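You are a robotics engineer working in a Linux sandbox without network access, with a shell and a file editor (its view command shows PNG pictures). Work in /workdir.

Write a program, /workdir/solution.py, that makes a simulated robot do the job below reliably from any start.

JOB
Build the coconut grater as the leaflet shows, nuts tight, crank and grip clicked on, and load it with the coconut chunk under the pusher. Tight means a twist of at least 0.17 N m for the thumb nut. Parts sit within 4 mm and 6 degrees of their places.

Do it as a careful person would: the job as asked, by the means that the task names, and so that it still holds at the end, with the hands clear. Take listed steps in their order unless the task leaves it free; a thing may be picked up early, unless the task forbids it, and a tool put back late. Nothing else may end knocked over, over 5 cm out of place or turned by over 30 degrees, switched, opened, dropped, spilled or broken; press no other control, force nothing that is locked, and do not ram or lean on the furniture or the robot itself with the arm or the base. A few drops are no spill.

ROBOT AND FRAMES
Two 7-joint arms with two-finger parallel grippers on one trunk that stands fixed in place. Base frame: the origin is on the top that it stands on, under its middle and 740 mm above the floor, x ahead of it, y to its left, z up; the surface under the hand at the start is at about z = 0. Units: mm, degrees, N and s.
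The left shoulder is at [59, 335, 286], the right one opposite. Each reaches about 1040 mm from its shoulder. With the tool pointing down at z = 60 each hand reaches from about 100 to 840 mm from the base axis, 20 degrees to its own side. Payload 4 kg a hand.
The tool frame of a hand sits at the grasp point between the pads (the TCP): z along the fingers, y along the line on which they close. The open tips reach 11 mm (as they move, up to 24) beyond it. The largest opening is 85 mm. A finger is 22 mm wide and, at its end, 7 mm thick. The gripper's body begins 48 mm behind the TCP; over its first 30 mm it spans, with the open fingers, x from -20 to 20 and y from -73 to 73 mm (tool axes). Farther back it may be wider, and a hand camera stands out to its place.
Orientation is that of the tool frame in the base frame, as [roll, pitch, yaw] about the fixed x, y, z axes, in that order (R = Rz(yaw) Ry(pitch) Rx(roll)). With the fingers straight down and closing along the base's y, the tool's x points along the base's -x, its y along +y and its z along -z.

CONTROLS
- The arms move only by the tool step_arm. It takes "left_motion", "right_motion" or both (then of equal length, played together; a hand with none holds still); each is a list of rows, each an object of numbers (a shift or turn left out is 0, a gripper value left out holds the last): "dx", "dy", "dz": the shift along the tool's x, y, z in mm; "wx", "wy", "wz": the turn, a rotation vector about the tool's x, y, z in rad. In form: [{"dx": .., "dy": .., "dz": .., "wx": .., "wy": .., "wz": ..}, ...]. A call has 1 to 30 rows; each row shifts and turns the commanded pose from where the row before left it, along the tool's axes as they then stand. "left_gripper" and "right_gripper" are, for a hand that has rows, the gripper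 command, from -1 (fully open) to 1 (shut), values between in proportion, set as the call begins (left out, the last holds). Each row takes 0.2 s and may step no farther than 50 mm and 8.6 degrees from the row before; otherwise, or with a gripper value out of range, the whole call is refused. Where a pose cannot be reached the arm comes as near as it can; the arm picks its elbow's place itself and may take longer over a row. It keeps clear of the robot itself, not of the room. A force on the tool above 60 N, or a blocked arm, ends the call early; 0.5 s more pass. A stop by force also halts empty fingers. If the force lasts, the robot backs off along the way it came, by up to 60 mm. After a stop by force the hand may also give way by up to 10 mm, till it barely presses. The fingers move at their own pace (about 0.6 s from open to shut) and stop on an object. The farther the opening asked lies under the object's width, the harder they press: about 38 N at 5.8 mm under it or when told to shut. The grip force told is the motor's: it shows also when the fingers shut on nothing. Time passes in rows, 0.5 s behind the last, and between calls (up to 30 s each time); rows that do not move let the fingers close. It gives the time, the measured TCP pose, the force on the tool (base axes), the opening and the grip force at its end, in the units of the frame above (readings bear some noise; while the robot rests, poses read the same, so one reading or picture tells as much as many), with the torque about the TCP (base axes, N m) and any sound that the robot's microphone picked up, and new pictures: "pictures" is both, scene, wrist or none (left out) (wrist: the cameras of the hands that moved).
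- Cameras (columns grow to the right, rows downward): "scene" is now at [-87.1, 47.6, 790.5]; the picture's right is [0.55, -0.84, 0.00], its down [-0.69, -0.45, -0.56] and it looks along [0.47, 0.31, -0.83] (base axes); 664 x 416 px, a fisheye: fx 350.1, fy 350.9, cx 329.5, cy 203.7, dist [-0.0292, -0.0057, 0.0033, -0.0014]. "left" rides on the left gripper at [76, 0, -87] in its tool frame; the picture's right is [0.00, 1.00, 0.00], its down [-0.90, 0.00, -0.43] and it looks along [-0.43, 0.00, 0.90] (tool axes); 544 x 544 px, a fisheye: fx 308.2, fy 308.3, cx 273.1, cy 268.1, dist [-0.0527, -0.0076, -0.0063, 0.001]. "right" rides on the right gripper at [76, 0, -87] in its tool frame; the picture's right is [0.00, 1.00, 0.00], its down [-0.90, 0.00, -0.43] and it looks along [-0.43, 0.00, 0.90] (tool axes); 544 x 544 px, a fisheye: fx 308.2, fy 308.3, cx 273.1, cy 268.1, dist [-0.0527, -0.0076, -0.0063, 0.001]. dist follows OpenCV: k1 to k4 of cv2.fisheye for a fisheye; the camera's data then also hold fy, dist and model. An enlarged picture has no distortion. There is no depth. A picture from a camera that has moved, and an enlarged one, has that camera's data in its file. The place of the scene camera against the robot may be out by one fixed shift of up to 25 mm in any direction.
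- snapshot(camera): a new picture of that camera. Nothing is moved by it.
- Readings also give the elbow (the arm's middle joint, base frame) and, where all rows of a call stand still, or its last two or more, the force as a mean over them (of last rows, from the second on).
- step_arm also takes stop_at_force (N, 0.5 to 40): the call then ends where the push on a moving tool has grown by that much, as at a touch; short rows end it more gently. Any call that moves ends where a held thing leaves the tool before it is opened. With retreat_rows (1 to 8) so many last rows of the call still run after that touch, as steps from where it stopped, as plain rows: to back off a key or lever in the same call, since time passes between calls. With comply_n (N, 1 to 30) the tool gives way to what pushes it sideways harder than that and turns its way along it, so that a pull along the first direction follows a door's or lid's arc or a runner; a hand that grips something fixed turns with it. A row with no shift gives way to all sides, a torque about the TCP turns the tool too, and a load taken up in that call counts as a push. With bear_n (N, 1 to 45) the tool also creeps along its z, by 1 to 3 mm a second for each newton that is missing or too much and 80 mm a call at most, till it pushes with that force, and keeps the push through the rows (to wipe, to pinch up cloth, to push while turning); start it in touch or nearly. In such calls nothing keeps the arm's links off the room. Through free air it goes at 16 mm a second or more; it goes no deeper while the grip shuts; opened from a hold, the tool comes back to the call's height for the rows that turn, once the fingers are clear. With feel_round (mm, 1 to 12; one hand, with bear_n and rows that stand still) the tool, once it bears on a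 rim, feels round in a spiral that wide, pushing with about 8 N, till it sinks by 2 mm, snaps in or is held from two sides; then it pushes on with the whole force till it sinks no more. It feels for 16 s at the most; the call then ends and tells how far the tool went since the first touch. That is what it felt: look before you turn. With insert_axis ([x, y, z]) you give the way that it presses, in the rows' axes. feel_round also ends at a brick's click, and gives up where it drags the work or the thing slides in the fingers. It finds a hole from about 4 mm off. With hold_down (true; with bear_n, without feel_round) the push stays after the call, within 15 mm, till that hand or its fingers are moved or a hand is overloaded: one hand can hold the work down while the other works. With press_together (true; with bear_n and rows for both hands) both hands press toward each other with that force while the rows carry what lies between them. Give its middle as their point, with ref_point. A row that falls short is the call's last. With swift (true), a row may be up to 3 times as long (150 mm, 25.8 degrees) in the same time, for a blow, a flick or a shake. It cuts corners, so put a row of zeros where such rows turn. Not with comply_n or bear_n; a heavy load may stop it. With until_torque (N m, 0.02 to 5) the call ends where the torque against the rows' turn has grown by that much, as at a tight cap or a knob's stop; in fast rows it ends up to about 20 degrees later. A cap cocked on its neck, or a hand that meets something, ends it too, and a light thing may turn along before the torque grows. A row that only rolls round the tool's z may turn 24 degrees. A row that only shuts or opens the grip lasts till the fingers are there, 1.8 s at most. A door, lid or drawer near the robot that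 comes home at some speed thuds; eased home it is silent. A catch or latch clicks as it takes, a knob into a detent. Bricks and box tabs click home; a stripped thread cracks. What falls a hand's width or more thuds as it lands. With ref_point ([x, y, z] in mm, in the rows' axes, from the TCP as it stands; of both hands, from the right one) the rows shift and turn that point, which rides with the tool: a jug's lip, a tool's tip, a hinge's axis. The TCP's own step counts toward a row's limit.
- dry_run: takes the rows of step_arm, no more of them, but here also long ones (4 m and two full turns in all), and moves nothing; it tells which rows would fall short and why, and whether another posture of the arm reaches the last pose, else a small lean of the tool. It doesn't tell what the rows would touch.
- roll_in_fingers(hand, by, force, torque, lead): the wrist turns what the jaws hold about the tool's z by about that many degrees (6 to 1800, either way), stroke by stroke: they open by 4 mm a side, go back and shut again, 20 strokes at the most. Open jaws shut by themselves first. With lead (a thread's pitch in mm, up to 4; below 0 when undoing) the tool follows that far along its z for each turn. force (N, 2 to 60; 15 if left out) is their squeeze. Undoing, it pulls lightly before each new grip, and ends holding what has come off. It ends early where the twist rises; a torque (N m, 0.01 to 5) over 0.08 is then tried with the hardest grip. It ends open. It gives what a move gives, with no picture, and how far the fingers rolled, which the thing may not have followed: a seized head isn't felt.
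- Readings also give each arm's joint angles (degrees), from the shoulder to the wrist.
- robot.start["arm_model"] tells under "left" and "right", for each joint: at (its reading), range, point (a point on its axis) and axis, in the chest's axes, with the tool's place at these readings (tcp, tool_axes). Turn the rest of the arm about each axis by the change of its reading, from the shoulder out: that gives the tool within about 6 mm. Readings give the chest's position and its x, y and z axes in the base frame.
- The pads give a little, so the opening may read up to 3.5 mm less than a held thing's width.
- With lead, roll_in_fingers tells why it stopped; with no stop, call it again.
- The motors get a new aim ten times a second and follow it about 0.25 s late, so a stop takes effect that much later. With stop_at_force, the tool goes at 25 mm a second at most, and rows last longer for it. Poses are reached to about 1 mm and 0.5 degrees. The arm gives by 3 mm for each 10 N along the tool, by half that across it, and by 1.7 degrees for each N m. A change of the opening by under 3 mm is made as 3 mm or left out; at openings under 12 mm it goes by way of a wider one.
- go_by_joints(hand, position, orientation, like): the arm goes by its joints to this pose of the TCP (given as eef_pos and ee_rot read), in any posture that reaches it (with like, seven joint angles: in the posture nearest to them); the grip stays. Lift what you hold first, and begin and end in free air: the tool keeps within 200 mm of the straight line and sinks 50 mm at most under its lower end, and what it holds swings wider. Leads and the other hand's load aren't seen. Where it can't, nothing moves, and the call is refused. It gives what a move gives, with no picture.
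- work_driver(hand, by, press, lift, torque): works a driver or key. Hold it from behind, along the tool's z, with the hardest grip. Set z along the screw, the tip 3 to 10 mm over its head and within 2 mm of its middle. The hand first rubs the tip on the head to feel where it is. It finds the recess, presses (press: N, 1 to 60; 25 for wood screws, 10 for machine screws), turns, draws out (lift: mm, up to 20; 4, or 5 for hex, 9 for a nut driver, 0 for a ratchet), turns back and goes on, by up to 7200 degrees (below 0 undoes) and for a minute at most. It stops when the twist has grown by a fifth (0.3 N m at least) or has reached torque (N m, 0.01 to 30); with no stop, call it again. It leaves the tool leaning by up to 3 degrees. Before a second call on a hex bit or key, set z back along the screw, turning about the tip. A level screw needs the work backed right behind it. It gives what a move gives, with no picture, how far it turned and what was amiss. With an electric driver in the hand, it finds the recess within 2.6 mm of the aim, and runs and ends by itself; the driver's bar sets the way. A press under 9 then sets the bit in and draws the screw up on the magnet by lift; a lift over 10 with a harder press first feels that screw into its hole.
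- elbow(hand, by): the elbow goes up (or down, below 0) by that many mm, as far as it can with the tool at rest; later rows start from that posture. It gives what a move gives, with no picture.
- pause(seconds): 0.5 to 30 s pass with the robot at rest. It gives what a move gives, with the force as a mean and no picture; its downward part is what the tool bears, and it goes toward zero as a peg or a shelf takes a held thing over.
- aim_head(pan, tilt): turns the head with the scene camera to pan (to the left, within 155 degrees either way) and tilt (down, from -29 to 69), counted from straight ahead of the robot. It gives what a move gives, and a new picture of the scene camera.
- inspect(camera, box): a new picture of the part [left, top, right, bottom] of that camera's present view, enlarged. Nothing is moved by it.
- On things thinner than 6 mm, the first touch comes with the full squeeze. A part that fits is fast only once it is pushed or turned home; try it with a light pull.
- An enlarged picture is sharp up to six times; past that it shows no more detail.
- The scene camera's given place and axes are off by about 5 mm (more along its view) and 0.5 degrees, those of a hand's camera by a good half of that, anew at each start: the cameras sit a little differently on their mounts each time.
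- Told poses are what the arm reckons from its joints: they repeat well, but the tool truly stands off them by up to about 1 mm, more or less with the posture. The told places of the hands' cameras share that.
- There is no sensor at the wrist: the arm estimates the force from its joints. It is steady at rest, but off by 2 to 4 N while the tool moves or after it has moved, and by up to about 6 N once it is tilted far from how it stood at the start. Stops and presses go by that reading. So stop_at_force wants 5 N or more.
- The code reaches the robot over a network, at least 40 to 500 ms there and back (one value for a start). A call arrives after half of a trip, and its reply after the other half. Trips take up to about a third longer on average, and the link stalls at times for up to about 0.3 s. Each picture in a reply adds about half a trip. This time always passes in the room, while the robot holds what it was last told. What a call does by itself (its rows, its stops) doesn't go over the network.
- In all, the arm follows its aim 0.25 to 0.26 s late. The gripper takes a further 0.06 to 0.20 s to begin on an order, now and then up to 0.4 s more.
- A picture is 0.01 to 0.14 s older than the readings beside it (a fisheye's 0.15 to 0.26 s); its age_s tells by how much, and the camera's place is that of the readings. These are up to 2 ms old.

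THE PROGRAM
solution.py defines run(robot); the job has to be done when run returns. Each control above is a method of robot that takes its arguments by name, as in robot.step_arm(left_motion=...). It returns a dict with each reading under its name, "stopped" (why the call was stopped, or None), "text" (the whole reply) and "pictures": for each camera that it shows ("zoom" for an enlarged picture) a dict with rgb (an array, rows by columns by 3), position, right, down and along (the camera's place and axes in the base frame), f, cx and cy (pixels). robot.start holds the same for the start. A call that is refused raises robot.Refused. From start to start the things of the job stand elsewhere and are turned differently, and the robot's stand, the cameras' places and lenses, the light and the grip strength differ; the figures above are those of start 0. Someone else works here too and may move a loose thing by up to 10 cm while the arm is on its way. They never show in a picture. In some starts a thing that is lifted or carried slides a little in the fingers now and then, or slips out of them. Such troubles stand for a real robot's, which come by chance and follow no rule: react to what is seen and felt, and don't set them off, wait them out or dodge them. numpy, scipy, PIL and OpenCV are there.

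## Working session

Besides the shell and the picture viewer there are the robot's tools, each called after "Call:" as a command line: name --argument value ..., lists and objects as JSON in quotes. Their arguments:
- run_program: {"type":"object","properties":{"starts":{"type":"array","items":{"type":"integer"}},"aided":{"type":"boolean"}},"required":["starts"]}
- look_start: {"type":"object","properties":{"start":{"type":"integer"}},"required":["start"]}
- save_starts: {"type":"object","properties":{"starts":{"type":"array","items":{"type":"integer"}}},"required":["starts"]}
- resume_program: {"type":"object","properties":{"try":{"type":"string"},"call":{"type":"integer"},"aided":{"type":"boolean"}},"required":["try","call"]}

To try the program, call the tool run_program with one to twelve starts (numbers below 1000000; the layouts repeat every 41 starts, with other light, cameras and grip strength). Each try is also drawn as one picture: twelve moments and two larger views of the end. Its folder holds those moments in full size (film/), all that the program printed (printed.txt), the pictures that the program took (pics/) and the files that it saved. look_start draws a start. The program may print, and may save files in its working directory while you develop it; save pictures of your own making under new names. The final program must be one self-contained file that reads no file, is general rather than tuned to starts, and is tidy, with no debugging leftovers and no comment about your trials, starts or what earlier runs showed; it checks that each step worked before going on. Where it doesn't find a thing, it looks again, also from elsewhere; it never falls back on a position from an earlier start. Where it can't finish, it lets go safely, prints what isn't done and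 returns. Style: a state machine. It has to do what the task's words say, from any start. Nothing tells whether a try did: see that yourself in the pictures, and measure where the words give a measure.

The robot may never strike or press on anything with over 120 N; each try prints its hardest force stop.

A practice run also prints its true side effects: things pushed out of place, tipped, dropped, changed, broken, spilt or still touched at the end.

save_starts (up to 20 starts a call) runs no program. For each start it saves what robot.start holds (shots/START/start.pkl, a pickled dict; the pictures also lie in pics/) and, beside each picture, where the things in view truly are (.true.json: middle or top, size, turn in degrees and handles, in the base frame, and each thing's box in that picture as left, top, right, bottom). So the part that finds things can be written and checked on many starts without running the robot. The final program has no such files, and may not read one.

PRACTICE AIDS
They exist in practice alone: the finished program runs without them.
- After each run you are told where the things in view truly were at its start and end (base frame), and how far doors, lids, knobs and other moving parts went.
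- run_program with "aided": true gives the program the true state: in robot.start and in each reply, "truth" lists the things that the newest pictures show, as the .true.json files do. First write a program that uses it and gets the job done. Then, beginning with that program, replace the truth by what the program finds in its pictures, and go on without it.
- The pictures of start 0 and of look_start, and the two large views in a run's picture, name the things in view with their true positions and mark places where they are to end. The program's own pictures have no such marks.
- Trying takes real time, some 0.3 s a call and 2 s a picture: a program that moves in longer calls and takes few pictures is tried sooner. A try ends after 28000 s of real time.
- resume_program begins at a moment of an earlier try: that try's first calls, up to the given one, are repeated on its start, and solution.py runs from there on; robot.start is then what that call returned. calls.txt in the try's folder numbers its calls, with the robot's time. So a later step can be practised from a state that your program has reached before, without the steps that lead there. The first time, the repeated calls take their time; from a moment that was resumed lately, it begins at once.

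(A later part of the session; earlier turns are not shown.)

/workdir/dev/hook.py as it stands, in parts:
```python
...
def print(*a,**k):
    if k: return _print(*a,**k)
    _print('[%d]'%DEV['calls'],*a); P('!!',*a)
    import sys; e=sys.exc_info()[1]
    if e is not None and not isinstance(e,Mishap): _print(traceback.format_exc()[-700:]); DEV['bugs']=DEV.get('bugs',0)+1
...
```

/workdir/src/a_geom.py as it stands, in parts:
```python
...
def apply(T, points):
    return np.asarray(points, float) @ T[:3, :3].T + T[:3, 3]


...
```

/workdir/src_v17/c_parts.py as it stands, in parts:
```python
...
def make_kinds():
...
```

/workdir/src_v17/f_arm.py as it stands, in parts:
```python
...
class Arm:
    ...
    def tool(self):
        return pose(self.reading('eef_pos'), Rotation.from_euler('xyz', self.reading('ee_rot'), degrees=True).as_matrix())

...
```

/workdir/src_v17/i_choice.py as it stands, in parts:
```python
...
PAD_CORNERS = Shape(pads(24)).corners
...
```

```bash
cd /workdir && grep "\] T \|audit" runs/063_start99/log.txt | cut -d']' -f2- | sed 's/.*crank/crank/' | cut -c1-200
```

```text
 T in (0, 0, 8) tool [0.4 0.3 8. ] F [ 0.5 -0.1 -0.6]  hood [-0.4  0.7  1.5] y-1 t0 chunk [-2.9 -3.1] y0 t12 pusher [ 0.8 -0.  50. ] t1
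 T corner (-2, -2, 6) tool [-1.4 -1.7  5.6] F [ 1.7 -0.3 -0.6]  hood [-0.4  0.7  1.5] y-1 t0 chunk [-3.9 -3.2] y0 t12 pusher [-1.1 -2.1 48. ] t1
 T down (-2, -2, 4) tool [-1.4 -1.2  4.4] F [ 1.7 -0.4  0.4]  hood [-0.4  0.7  1.5] y-1 t0 chunk [-3.9 -3.2] y1 t10 pusher [-1.1 -1.1 46. ] t1
 T down (-2, -2, 3) tool [-1.6 -1.3  3.5] F [ 1.4 -0.3  0.8]  hood [-0.4  0.7  1.5] y-1 t0 chunk [-3.8 -4.2] y1 t4 pusher [-1.1 -1.1 45. ] t1
 T down (-2, -2, 2) tool [-1.5 -1.2  3. ] F [ 1.1 -0.6  1.5]  hood [-0.4  0.7  1.5] y-1 t0 chunk [-3.9 -3.2] y1 t0 pusher [-1.1 -1.1 44. ] t1
 T down (-2, -2, 1) tool [-2.  -1.   2.8] F [ 1.5 -0.4  3.3]  hood [-0.4  0.7  1.5] y-1 t0 chunk [-3.9 -3.2] y1 t0 pusher [-2.1 -1.2 44. ] t1
 T down (-2, -2, 0) tool [-2.5 -1.   2.6] F [ 1.7 -0.5  4.5]  hood [-1.4  0.6  1.5] y-1 t0 chunk [-3.9 -3.2] y1 t1 pusher [-1.1 -1.1 44. ] t1
 T sweep y (-2, 3, 0) tool [-3.   2.4  2.5] F [ 1.  -1.4  4.8]  hood [-1.5  2.6  1.5] y-1 t1 chunk [-3.9 -2.2] y1 t1 pusher [-2.2 -0.2 44. ] t1
 T more (-2, 5, 0) tool [-2.8  4.7  2.4] F [ 1.1 -1.9  4.8]  hood [-1.5  3.6  1.5] y-1 t1 chunk [-4.  -0.2] y1 t1 pusher [-1.3  1.9 44. ] t1
 T sweep x (3, 3, 0) tool [1.3 2.8 2.7] F [-0.3 -1.2  3.8]  hood [1.5 1.8 1.5] y-1 t1 chunk [-3.  -0.1] y2 t0 pusher [-0.3  1.9 44. ] t1
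 T more (5, 3, 0) tool [3.2 2.8 2.9] F [-0.7 -0.9  4.4]  hood [2.5 1.8 1.5] y-1 t1 chunk [-2.  -0.1] y1 t1 pusher [-0.3  1.9 45. ] t1
 T mid (1.5, 1.5, 0) tool [0.3 2.1 2.7] F [0.5 0.3 4.1]  hood [-0.5  1.7  1.5] y-1 t0 chunk [-1.9 -1.1] y2 t0 pusher [ 0.8  1.  44. ] t1
 T back (-3, -3, 0) tool [-2.4 -1.6  2.8] F [2.2 0.9 3. ]  hood [-1.4  0.6  1.5] y-1 t0 chunk [-2.9 -3.1] y1 t1 pusher [-1.1 -2.1 44. ] t1
 T up (-2, -2, 6) tool [-2.2 -2.5  6.3] F [ 1.7  0.3 -0.3]  hood [-1.4 -0.4  1.5] y-1 t1 chunk [-1.8 -4.1] y1 t6 pusher [-1.1 -2.1 48. ] t1
 T down hard (-2, -2, -2) tool [-3.  -1.7  2.6] F [0.9 0.  5.2]  hood [-1.4  0.6  1.5] y-1 t0 chunk [-2.8 -4.1] y2 t1 pusher [-2.1 -2.2 44. ] t1
 T sweep (4, 4, -2) tool [1.4 2.2 2.8] F [-1.2 -1.6  5.1]  hood [1.5 1.8 1.5] y-1 t1 chunk [-1.9 -1.1] y1 t0 pusher [-1.2  0.9 44. ] t1
 T up (2, 2, 6) tool [1.6 2.2 6.8] F [-0.2 -0.6 -0.6]  hood [0.5 1.7 1.5] y-1 t1 chunk [-0.8 -4. ] y1 t10 pusher [ 0.8  1.  48. ] t1
 T corner (-2, -2, 6) tool [-1.7 -1.8  6. ] F [ 1.1  0.3 -1.1]  hood [-0.4  0.7  1.5] y-1 t0 chunk [-1.8 -4.1] y1 t11 pusher [-2.1 -2.2 48. ] t1
 T down light (-2, -2, 1) tool [-2.1 -1.9  2.5] F [ 1.9 -0.4  1.3]  hood [-1.4  0.6  1.5] y-1 t0 chunk [-0.8 -5. ] y3 t0 pusher [-1.1 -2.1 44. ] t1
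 T sweep (4, 4, 1) tool [2.5 2.8 3. ] F [-0.7 -2.5  2.1]  hood [1.5 1.8 1.5] y-1 t1 chunk [ 0.1 -3. ] y3 t1 pusher [ 0.7  2.  44. ] t1
 T press (3, 3, 0) tool [1.7 2.3 2.8] F [-0.6 -1.9  2.1]  hood [0.5 1.7 1.5] y-1 t1 chunk [ 0.1 -3. ] y3 t0 pusher [ 0.8  1.  44. ] t1
 T up (2, 2, 6) tool [1.6 2.6 7. ] F [-0.  -1.3 -0.8]  hood [0.5 1.7 1.5] y-1 t1 chunk [ 0.2 -4. ] y2 t5 pusher [ 0.8  1.  48. ] t1
 T corner (-2, -2, 6) tool [-2.5 -1.1  6.8] F [ 1.2  0.3 -0.3]  hood [-1.4  0.6  1.5] y-1 t0 chunk [ 0.2 -4. ] y2 t5 pusher [-1.1 -1.1 48. ] t1
 T down (-2, -2, 2.5) tool [-2.5 -0.9  3.1] F [ 1.   0.1 -0.1]  hood [-1.4  0.6  1.5] y-1 t0 chunk [ 0.2 -4. ] y3 t1 pusher [-1.1 -1.1 44. ] t1
 T slant (4, 4, 0) tool [2.9 4.4 3.1] F [-0.2 -1.3  3.8]  hood [2.5 3.8 1.5] y-1 t1 chunk [ 0.1 -3. ] y2 t1 pusher [-0.2  0.9 45. ] t1
 T mid (1.2, 1.2, 0) tool [0.6 2.3 2.5] F [-0.3 -0.3  4.1]  hood [-0.5  1.7  1.5] y-1 t0 chunk [ 1.1 -2.9] y2 t0 pusher [ 0.8  1.  44. ] t1
crank[2,-1,1] y-93 t90 grip[2,-2,2] y90 t90 chunk[1,-4,0] y2 t3 pusher[1,-2,1] y179 t3
```

```bash
cd /workdir && cp -r src src_v17b 2>/dev/null; sed -n 50,135p src/c_parts.py; cat > /tmp/g.py <<'E'
import glob
exec(''.join(open(f).read() for f in sorted(glob.glob('/workdir/src/*.py'))))
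k=make_kinds()['pusher']
for g in k.grasps:
    if g.fitting and g.tool[2,2]<0.1: print(g.tool[:3,2].round(2),g.tool[:3,1].round(1),'cost %.1f'%g.cost,'raise %.1f'%(77.8+3-48.2-apply(g.tool,PAD_CORNERS)[:,2].min()))
E
python3 /tmp/g.py; for r in runs/05[268]_start*; do grep -A14 "ALIGN pusher" $r/log.txt | grep "ALIGN\|lag" | sed -n '1p;3p' | cut -d']' -f2- | tr '\n' ' '; echo; done | grep .
```

```text
@dataclass
class Grasp:
    """The tool's pose in a part's frame. A grasp that is not for fitting only serves to set the part down.

    settling: how the part has to turn as the fingers shut, if they come askew.
    """
    tool: np.ndarray
    width: float
    opening: float
    cost: float
    fitting: bool = True
    settling: np.ndarray = field(default_factory=lambda: np.eye(4))


def grasps(point, fingers, closing, width, depth, tilts=(0,), spare=14.0, cost=0.0, best_tilt=0.0, side_cost=0.0, fitting=True):
    """Grasps that put a point of the part between the pads, depth mm from their tips.

    The tool is tilted about the closing line, and its camera is on either side, on one of them at an extra cost.
    """
    found = []
    for tilt in tilts:
        z = turn(closing, tilt)[:3, :3] @ fingers
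        tip = np.add(point, z * (depth - 6 * abs(math.sin(math.radians(tilt)))))
        for side in (1, -1):
            tool = tool_pose(tip - z * tip_reach(width), z, side * np.cross(closing, z))
            price = cost + (abs(tilt - best_tilt) / 25) ** 1.5 + (side_cost if side > 0 else 0)
            found.append(Grasp(tool, width, min(width + spare, OPEN), price, fitting))
    return found


def all_round(point, closing, width, depth=7.0, step=22.5, cost=0.0):
    """Grasps for setting a part down, from every side round a closing line."""
    first = unit(np.cross(closing, X if abs(closing[0]) < 0.5 else Y))
    return [grasp for angle in np.arange(0, 360, step) for grasp in
            grasps(point, turn(closing, angle)[:3, :3] @ first, closing, width, depth, cost=cost + 1, fitting=False)]


def shaft_grasps():
    """The drum's shaft, held aslant with a corner of the pads next to the collar."""
    found = []
    for tilt, cost in ((45, 0), (35, 0.6), (55, 0.3), (65, 1.0), (25, 2.0), (75, 2.5), (90, 3.0)):
        z = turn(Y, tilt)[:3, :3] @ -Z
        x = np.cross(Y, z)
        corner = np.array([0, 0, 75.3]) - 6 * x * np.sign(-x[2])
        for side in (1, -1):
            found.append(Grasp(tool_pose(corner + z * (5 - tip_reach(12)), z, side * x), 12, 32, cost))
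    return found


def about_z(count):
    return [turn(Z, 360 * k / count) for k in range(count)]


def half_circle(radius, z, side):
    t = np.linspace(0, np.pi, 17)
    return np.stack([radius * np.cos(t), z + side * radius * np.sin(t)], 1)


def housing(z, side):
    """The half pipe of the cradle or the hood, with its notched end wall."""
    notch = ([(7, z + side * 6.5 * k / 4) for k in range(4)] + [(7 - 14 * k / 8, z + side * 6.5) for k in range(9)]
             + [(-7, z + side * 6.5 * k / 4) for k in (3, 2, 1, 0)])
    rings = [[(-28, *inner), (22, *inner), (22, *edge), (28, *edge), (28, *outer), (-28, *outer)]
             for inner, edge, outer in zip(half_circle(25.7, z, side), notch, half_circle(32, z, side))]
    return loft([[(25, 29, z)] * 6, *rings, [(25, -29, z)] * 6])


def tube(inner, outer, bottom, top, sides):
    return lathe([(inner, bottom), (outer, bottom), (outer, top), (inner, top), (inner, bottom)], sides)


def box(low, high):
    return np.add(high, low) / 2, np.subtract(high, low) / 2, 0.0


def rod(radius, bottom, top, x=0.0, y=0.0):
    return np.array([x, y, (bottom + top) / 2]), np.array([radius, radius, (top - bottom) / 2]), radius


def pipe(inner, outer, bottom, top):
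    return *rod(outer, bottom, top)[:2], inner


def resting(shape, down):
[ 0.  0. -1.] [1. 0. 0.] cost 0.0 raise 0.6
[ 0.    0.26 -0.97] [1. 0. 0.] cost 0.5 raise 0.6
[ 0.   -0.26 -0.97] [1. 0. 0.] cost 0.5 raise 0.6
[ 0.    0.5  -0.87] [ 1. -0.  0.] cost 1.3 raise 0.6
[ 0.   -0.5  -0.87] [1. 0. 0.] cost 1.3 raise 0.6
[ 0.    0.71 -0.71] [1. 0. 0.] cost 2.4 raise 0.9
[ 0.   -0.71 -0.71] [1. 0. 0.] cost 2.4 raise 0.9
 ALIGN pusher right 0.9 [-0.01, 0.23, -0.97]    lag [-0.3  0.1 -0. ] -1.2 0.4 deg 
 ALIGN pusher left 0.4 [0.02, 0.01, -1.0]    lag [ 0.9 -0.5  0. ] -1.7 0.1 deg 
 ALIGN pusher left 0.5 [0.0, -0.02, -1.0]    lag [ 1.1 -1.  -0. ] -1.7 0.5 deg 
 ALIGN pusher left 0.8 [0.27, -0.01, -0.96]    lag [ 0.5 -0.4  0. ] -0.6 0.3 deg 
 ALIGN pusher right 0.7 [0.01, 0.0, -1.0]    lag [0.6 0.  0. ] -2.0 0.5 deg 
 ALIGN pusher left 0.5 [0.02, -0.01, -1.0]    lag [ 0.7 -0.7 -0. ] -0.8 0.2 deg 
 ALIGN pusher left 0.5 [0.02, 0.0, -1.0]    lag [0.4 0.2 0. ] -0.7 0.1 deg 
 ALIGN pusher left 0.4 [-0.01, 0.01, -1.0]    lag [-0.5  0.1  0. ] -0.6 0.4 deg 
 ALIGN pusher left 0.4 [-0.01, -0.03, -1.0]    lag [-0.6  0.6  0. ] -1.3 0.2 deg 
 ALIGN pusher left 0.3 [0.01, 0.02, -1.0]    lag [ 0.8 -1.  -0. ] -2.1 0.5 deg 
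 ALIGN pusher left 0.3 [0.01, 0.01, -1.0]    lag [ 0.5 -0.  -0. ] -0.2 0.4 deg 
 ALIGN pusher left 0.5 [0.02, -0.0, -1.0]    lag [-0.8  0.1 -0. ] -0.8 0.4 deg 
 ALIGN pusher left 0.5 [-0.02, -0.02, -1.0]    lag [-0.6  0.2  0. ] -1.2 0.3 deg 
 ALIGN pusher left 0.3 [0.02, -0.0, -1.0]    lag [ 1.6 -0.4  0. ] -1.1 0.5 deg 
 ALIGN pusher left 0.4 [0.02, 0.0, -1.0]    lag [0.7 0.  0. ] -1.2 0.3 deg 
 ALIGN pusher left 0.4 [0.01, 0.01, -1.0]    lag [-0.1 -1.1 -0. ] -1.3 0.1 deg 
 ALIGN pusher right 0.9 [-0.01, 0.26, -0.96]    lag [0.1 0.4 0. ] -1.5 0.2 deg 
 ALIGN pusher right 1.0 [0.0, 0.5, -0.87]    lag [1.3 1.1 0. ] -3.8 0.6 deg 
 ALIGN pusher right 0.8 [0.17, 0.21, -0.96]    lag [0.1 0.3 0. ] -1.5 0.2 deg 
 ALIGN pusher left 0.5 [0.0, 0.01, -1.0]    lag [-0.3 -0.6 -0. ] -2.4 0.3 deg 
 ALIGN pusher right 0.7 [0.01, 0.01, -1.0]    lag [-0.2  0.9 -0. ] -0.8 0.2 deg 
 ALIGN pusher left 0.5 [-0.02, -0.02, -1.0]    lag [ 0.7 -0.2  0. ] -0.2 0.1 deg 
 ALIGN pusher right 0.8 [0.04, 0.23, -0.97]    lag [ 0.9  0.6 -0. ] -1.4 0.3 deg 
 ALIGN pusher left 0.6 [0.01, -0.24, -0.97]    lag [-0.  -0.2  0. ] -1.6 0.2 deg 
 ALIGN pusher left 0.8 [-0.24, -0.0, -0.97]    lag [ 0.7 -0.7  0. ] -1.8 0.3 deg 
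 ALIGN pusher right 0.5 [0.01, 0.0, -1.0]    lag [0.7 0.1 0. ] -1.4 0.2 deg 
 ALIGN pusher left 0.5 [0.01, -0.23, -0.97]    lag [ 0.2 -0.5 -0. ] -0.4 0.3 deg 
 ALIGN pusher right 1.2 [-0.11, 0.24, -0.96]    lag [ 0.5 -0.2 -0. ] -2.0 0.2 deg 
 ALIGN pusher left 0.7 [-0.01, 0.24, -0.97]    lag [ 0.2  0.6 -0. ] -2.0 0.2 deg 
 ALIGN pusher right 0.7 [0.02, 0.23, -0.97]    lag [ 0.4  0.5 -0. ] -2.2 0.5 deg 
```

```bash
cd /workdir && for r in runs/05[268]_start*; do echo -n "$(basename $r | cut -c1-3,10-) "; grep -h "  swing \|TURN_CRANK\|CLICK crank grip\|RELEASE crank grip" $r/log.txt | awk '/CLICK crank grip/{f=1} f' | sed 's/.*swing \(True\|False\) \([-0-9.]*\).*/\2/; s/.*TURN_CRANK.*/TURN/; s/.*CLICK.*//; s/.*RELEASE.*/R/' | tr '\n' ' '; grep -h audit $r/log.txt | grep -o "drum\[[^]]*\]\|crank\[[^]]*\]\|grip\[[^]]*\]" | tr '\n' ' '; echo; done
```

```text
05244  R -0.4 drum[-1,0,1] crank[-1,-1,0] grip[-2,-2,1] 
05246  R 0.5 drum[2,0,1] crank[2,3,1] grip[2,6,2] 
05251  R 1.0 drum[-1,1,1] crank[-1,1,1] grip[-1,0,2] 
05252 drum[0,0,1] 
05254  R -1.2 drum[2,1,1] crank[1,0,0] grip[1,-1,1] 
05256  R 0.8 drum[2,1,1] crank[2,1,0] grip[1,-1,1] 
05257 
05259  R -0.5 drum[1,1,0] crank[1,0,0] grip[1,0,1] 
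05266 drum[3,0,1] 
05267  R -0.8 drum[1,-1,1] crank[1,-2,1] grip[0,-2,2] 
05268 
05269  R -0.9 drum[-1,1,0] crank[-1,0,0] grip[-2,-2,1] 
056107  R 0.7 drum[1,-1,0] crank[0,0,0] grip[0,1,1] 
05682  R -0.1 drum[-1,1,1] crank[-1,0,0] grip[-1,0,1] 
05683  R -1.5 drum[1,1,1] crank[0,0,0] grip[0,-1,1] 
05684  R 0.3 drum[1,2,0] crank[1,2,0] grip[1,2,1] 
05686  R -0.1 drum[-1,1,1] crank[-1,2,0] grip[-1,1,1] 
05688  R 0.2 drum[2,0,1] crank[2,0,0] grip[2,-1,1] 
05689  R 1.0 drum[-1,1,1] crank[-1,0,1] grip[-1,0,2] 
05690  R 0.9 drum[0,0,1] crank[0,0,0] grip[-1,-1,1] 
05691  R 1.3 drum[1,1,0] crank[2,2,0] grip[2,4,1] 
05693  R -0.0 drum[-3,1,1] crank[-2,-2,0] grip[-3,-5,2] 
05694  R 0.1 drum[0,1,0] crank[0,1,0] grip[0,1,1] 
05696  R 0.1 drum[2,0,1] crank[2,0,0] grip[1,-2,1] 
058100  R 0.6 drum[-1,0,1] crank[-1,-1,0] grip[-2,-1,1] 
058101  R 0.9 drum[1,0,1] crank[2,3,1] grip[1,4,1] 
058102  R 0.3 drum[-1,0,1] crank[0,-1,1] grip[-1,-1,2] 
058103  R 0.6 drum[-3,0,1] crank[-2,1,0] grip[-2,1,1] 
058104  R -1.2 drum[1,1,1] crank[1,0,0] grip[0,0,0] 
058105  R 2.4 drum[0,0,1] crank[0,1,0] grip[-1,1,1] 
058106  R 0.2 drum[2,1,1] crank[1,0,0] grip[1,0,1] 
058108  R 0.9 drum[2,1,1] crank[2,1,0] grip[1,2,1] 
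058109  R 0.2 drum[2,1,1] crank[2,0,1] grip[2,1,1] 
058112  R -0.6 drum[0,-1,1] crank[1,-1,1] grip[1,0,1] 
05898  R 0.8 drum[-2,1,1] crank[-2,2,0] grip[-2,3,1] 
05899  R 2.2 drum[2,-1,1] crank[2,-1,1] grip[2,-1,2] 
```

```bash
cd /workdir; ls; wc -l src/*.py; md5sum solution.py dev/solution_060.py; cat dev/e32.py
```

```text
dev
pics
runs
shots
solution.py
src
src_v1
src_v10
src_v11
src_v12
src_v13
src_v14
src_v15
src_v16
src_v17
src_v17b
src_v2
src_v3
src_v4
src_v5
src_v6
src_v7
src_v8
src_v9
start0
    97 src/a_geom.py
   154 src/b_shapes.py
   295 src/c_parts.py
   206 src/d_view.py
   153 src/e_room.py
   188 src/f_arm.py
   234 src/g_plan.py
   276 src/h2_survey.py
   242 src/h_scene.py
   416 src/i_choice.py
   223 src/j_body.py
   623 src/k_job.py
  3107 total
f818232cc8b6c54a0dda4de3099ff1c1  solution.py
7095c624c94d275e0b2358e4b88be24c  dev/solution_060.py
# practice only: slides the chunk about in the chute with the shut fingers
DEV.update(mishaps=30,cpu=2500,simtime=4000)
def truth_of(name):
    ts=[t for t in DEV['link'].readings.get('truth',[]) if t['name'].endswith(name)]
    return ts[0] if ts else None
class DevJob(Job):
    def true_rel(self):
        b,h,c=truth_of('base'),truth_of('hood'),truth_of('chunk'); out=''
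        H=self.scene.hood.ideal; R=H[:3,:3]
        if h: out+=' hood %s y%.0f t%s'%(((h['centre']-apply(H,(0,0,39)))@R).round(1),wrap(h['yaw']-heading(R[:,0])),h['tilt'])
        if h and c: out+=' chunk %s y%.0f t%s'%(((np.array(c['centre'])-h['centre'])@R).round(1)[:2],(c['yaw']-h['yaw']+45)%90-45,c['tilt'])
        return out
    def see_chunk(self,arm,T):
        sc=self.scene; chunk=sc.parts[-2]; hood=sc.hood
        arm.glide(T@shift(-70,0,-50))
        view=arm.look(apply(hood.pose,np.array([(a*30,b*30,z) for a in(1,-1) for b in(1,-1) for z in(30,78)])))
        DEV['quiet']=True
        hood_m=self.sight(view,hood,hood.pose,(1.5,1.5,0.5,0.5,0.5,1.5))
        v=sc.screened(view,chunk); tried=[]
        for th in(-10,-5,0,5,10):
            a=np.radians(th); g=chunk.target@shift(0,25*np.sin(a),-25+25*np.cos(a)+12/np.cos(a))@turn(X,-th)@shift(0,0,-12)
            tried.append(locate([v],chunk.kind.shape,g,(3.2,0.8,0.5,1.5,0.3,6),g@shift(0,0,12),seeds=2))
        found,score=max(tried,key=lambda e:e[1]); DEV['quiet']=False; DEV['pics']+=1
        Image.fromarray(overlay(v,[(chunk.kind.shape,found,(0,0,255)),(hood.kind.shape,hood.pose,(255,0,0))])).save('C%03d.jpg'%DEV['pics'],quality=85)
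        chunk.pose=found; L=inverse(chunk.target)@found
        top=apply(L,(0,0,23.6))[:2]; yaw=(heading(L[:3,0])+45)%90-45
        P('SEE hood %.2f chunk %.2f top'%(hood_m,score),top,'mid',apply(L,(0,0,12))[:2],'yaw %.1f tilt %.1f'%(yaw,angle_between(L[:3,2],Z)),'|',self.true_rel(),'#%d'%DEV['pics'])
        return top,yaw
    def tool_on(self,turned,xy=(0,0),yaw=0,up=0):
        return self.scene.parts[-2].target@shift(*xy,23.6+up)@turn(Z,yaw)@turned@turn(Y,180)@shift(0,0,-tip_reach(0))
    def rep(self,arm,what,snap=False):
        R=self.scene.hood.ideal[:3,:3]
        if snap: self.link.call('snapshot',camera='scene')
        P('   ',what,'lag',((arm.tool-arm.aim)[:3,3]@R).round(1),'F',((arm.force-self.free_force)@R).round(1),'w',arm.width,self.true_rel() if snap else '')
    def drag(self,arm,turned,d,dyaw,press,dither):
        at=partial(self.tool_on,turned); p0,p1=-d/2,d/2
        arm.glide(at(p0,-dyaw/2,42)); self.free_force=arm.force
        s=arm.follow(paced(arm.aim,at(p0,-dyaw/2,6),4.5)+[at(p0,-dyaw/2,6)]*2,stop_at_force=8); self.rep(arm,'above %s'%s)
        arm.follow(paced(arm.aim,at(p0,-dyaw/2,-press),1.5)+[at(p0,-dyaw/2,-press)]*2); self.rep(arm,'down')
        n=12 if dither else 6
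        rows=[at(p0+(k/n)*d,dyaw*(k/n-.5)+dither*np.sin(k*np.pi/2),-press) for k in range(1,n+1)]
        arm.follow(rows+rows[-1:]); self.rep(arm,'dragged',True)
        arm.follow(paced(arm.aim,at(p1,dyaw/2,6),2)+paced(at(p1,dyaw/2,6),at((0,0),0,42),8))
    def choose(self):
        sc=self.scene; chunk=sc.parts[-2]
        if not chunk.fitted or DEV.get('poked'): return Job.choose(self)
        DEV['poked']=True; rng=np.random.default_rng(1)
        for round_,ks in enumerate(((0,2),(1,3))):
            turns=np.array(about_z(4))[list(ks)]
            paths=np.array([(T@shift(-70,0,-50),T@shift(0,0,-42),T) for T in map(self.tool_on,turns)])
            ways=Ways([SHUT],paths,turned=turns).priced(chunk,slice(1,3),sc.around(),Solids())
            pl=Planner(sc,chunk,self.arms)
            plans=sorted((q for a in self.arms for q in pl.options(a,ways).plans()),key=lambda q:q.price+q.arm.resting)
            P('PLANS',[(q.arm.side,round(q.price,1)) for q in plans])
            self.part=chunk
            for self.plan in plans:
                if self.body.reach(self.arm,self.plan.first): break
            arm,turned=self.arm,self.plan.turned; arm.set_jaws(0); T=self.tool_on(turned)
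            P('tool x in hood frame',(T[:3,0]@sc.hood.ideal[:3,:3]).round())
            top,yaw=self.see_chunk(arm,T)
            if round_==0:
                at=partial(self.tool_on,turned); arm.glide(at(up=42)); self.free_force=arm.force
                s=arm.follow(paced(arm.aim,at(up=5),4.5),stop_at_force=8); self.rep(arm,'in %s'%s,True)
                for xy in((0,3),(0,5),(0,7),(0,-3),(0,-5),(0,-7),(0,0),(6,0),(9,0),(-6,0),(-9,0),(0,0)):
                    arm.follow(paced(arm.aim,at(xy,up=5),2)+[at(xy,up=5)]); self.rep(arm,'probe %s'%(xy,),True)
                arm.glide(at(up=42),stride=10); top,yaw=self.see_chunk(arm,T)
            for k,(press,dither) in enumerate(((0,0),(0,0),(1.5,0),(1.5,0),(0,3),(0,3),(1.5,3),(1.5,3))):
                goal,gy=(np.zeros(2),0) if np.linalg.norm(top)>2.2 else (rng.choice([-3.,3.],2),rng.choice([-6,6]))
                d=np.clip(goal-top,-5,5); dy=np.clip(gy-yaw,-8,8)
                P('DRAG press',press,'dither',dither,'d',d,'dyaw %.1f'%dy)
                self.drag(arm,turned,d,dy,press,dither)
                t2,y2=self.see_chunk(arm,self.tool_on(turned)); P('RESULT',(t2-top).round(1),'of',d,'yaw %.1f of %.1f'%(y2-yaw,dy)); top,yaw=t2,y2
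        return State.FINISH
```

```bash
cd /workdir; cat dev/e33.py; cat dev/build.py; cat dev/ed.py; cat dev/e29.py
```

```text
# practice only: does the pusher draw the chunk along?
exec_=None
class DevJob(DevJob):
    def choose(self): return Job.choose(self)
    def rel(self):
        out=self.true_rel(); h,p=truth_of('hood'),truth_of('pusher'); R=self.scene.hood.ideal[:3,:3]
        if h and p: out+=' pusher %s t%s'%(((np.array(p['centre'])-h['centre'])@R).round(1),p['tilt'])
        return out
    def insert(self):
        part,arm=self.part,self.arm; R=self.scene.hood.ideal[:3,:3]
        home=part.target@self.plan.turned@inverse(part.held); self.home=home
        def at(x,y,up): return moved(home,R@(x,y,up))
        def go(what,*ps,stride=1.0):
            rows=[T for A,B in zip((arm.aim,*[at(*p) for p in ps]),[at(*p) for p in ps]) for T in paced(A,B,stride)]
            arm.follow(rows+rows[-1:]); self.link.call('snapshot',camera='scene')
            P('T',what,ps[-1],'tool',((arm.tool-home)[:3,3]@R).round(1),'F',((arm.force-self.free_force)@R).round(1),self.rel())
        arm.glide(at(0,0,39)); self.free_force=arm.force
        go('in',(0,0,8),stride=3.5)
        go('corner',(-2,-2,6))
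        for z in(4,3,2,1,0): go('down',(-2,-2,z))
        go('sweep y',(-2,3,0)); go('more',(-2,5,0)); go('sweep x',(3,3,0)); go('more',(5,3,0)); go('mid',(1.5,1.5,0))
        go('back',(-3,-3,0)); go('up',(-2,-2,6))
        go('down hard',(-2,-2,-2)); go('sweep',(4,4,-2)); go('up',(2,2,6)); go('corner',(-2,-2,6))
        go('down light',(-2,-2,1)); go('sweep',(4,4,1)); go('press',(3,3,0)); go('up',(2,2,6)); go('corner',(-2,-2,6))
        go('down',(-2,-2,2.5)); go('slant',(4,4,0)); go('mid',(1.2,1.2,0))
        return State.RELEASE
"""build.py [dev|exp.py] [run:start:call[:STATE]]  -> solution.py ; no args = final program"""
import sys,glob,pickle,base64,zlib
src=''.join(open(f).read() for f in sorted(glob.glob('/workdir/src/*.py')))
args=sys.argv[1:]
if args:
    src+=open('/workdir/dev/hook.py').read()
    for a in args:
        if a.endswith('.py'): src+='\n'+open('/workdir/dev/'+a).read()
        elif ':' in a:
            r,s,c,*st=a.split(':'); d=glob.glob(f'/workdir/runs/{int(r):03d}_start{s}')[0]
            f=sorted(glob.glob(f'{d}/state_{int(c):04d}_{st[0] if st else "*"}.pkl'))[0]; print(f)
            blob=dict(first=pickle.load(open(d+'/first.pkl','rb')),state=open(f,'rb').read())
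            src+='\nBLOB=%r\n'%base64.b64encode(zlib.compress(pickle.dumps(blob))).decode()
compile(src,'solution.py','exec')
open('/workdir/solution.py','w').write(src); print(len(src.split('\n')),'lines')
def sub(fn,old,new,count=1):
    s=open('/workdir/src/'+fn).read()
    assert s.count(old)>=1,(fn,old)
    assert count!=1 or s.count(old)==1,(fn,old,s.count(old))
    open('/workdir/src/'+fn,'w').write(s.replace(old,new))
def method(fn,name,new):
    """replace a def (method or function) by new text"""
    import re
    s=open('/workdir/src/'+fn).read()
    ms=list(re.finditer(r'^( *)def %s\('%name,s,re.M)); assert len(ms)==1,(name,len(ms))
    m=ms[0]; ind=len(m.group(1)); lines=s[m.start():].split('\n'); n=1
    while n<len(lines) and (not lines[n].strip() or len(lines[n])-len(lines[n].lstrip())>ind): n+=1
    while not lines[n-1].strip(): n-=1
    open('/workdir/src/'+fn,'w').write(s[:m.start()]+new.strip('\n')+'\n'+'\n'.join(lines[n:]))
DEV.update(mishaps=20,cpu=2000,simtime=3600)
```

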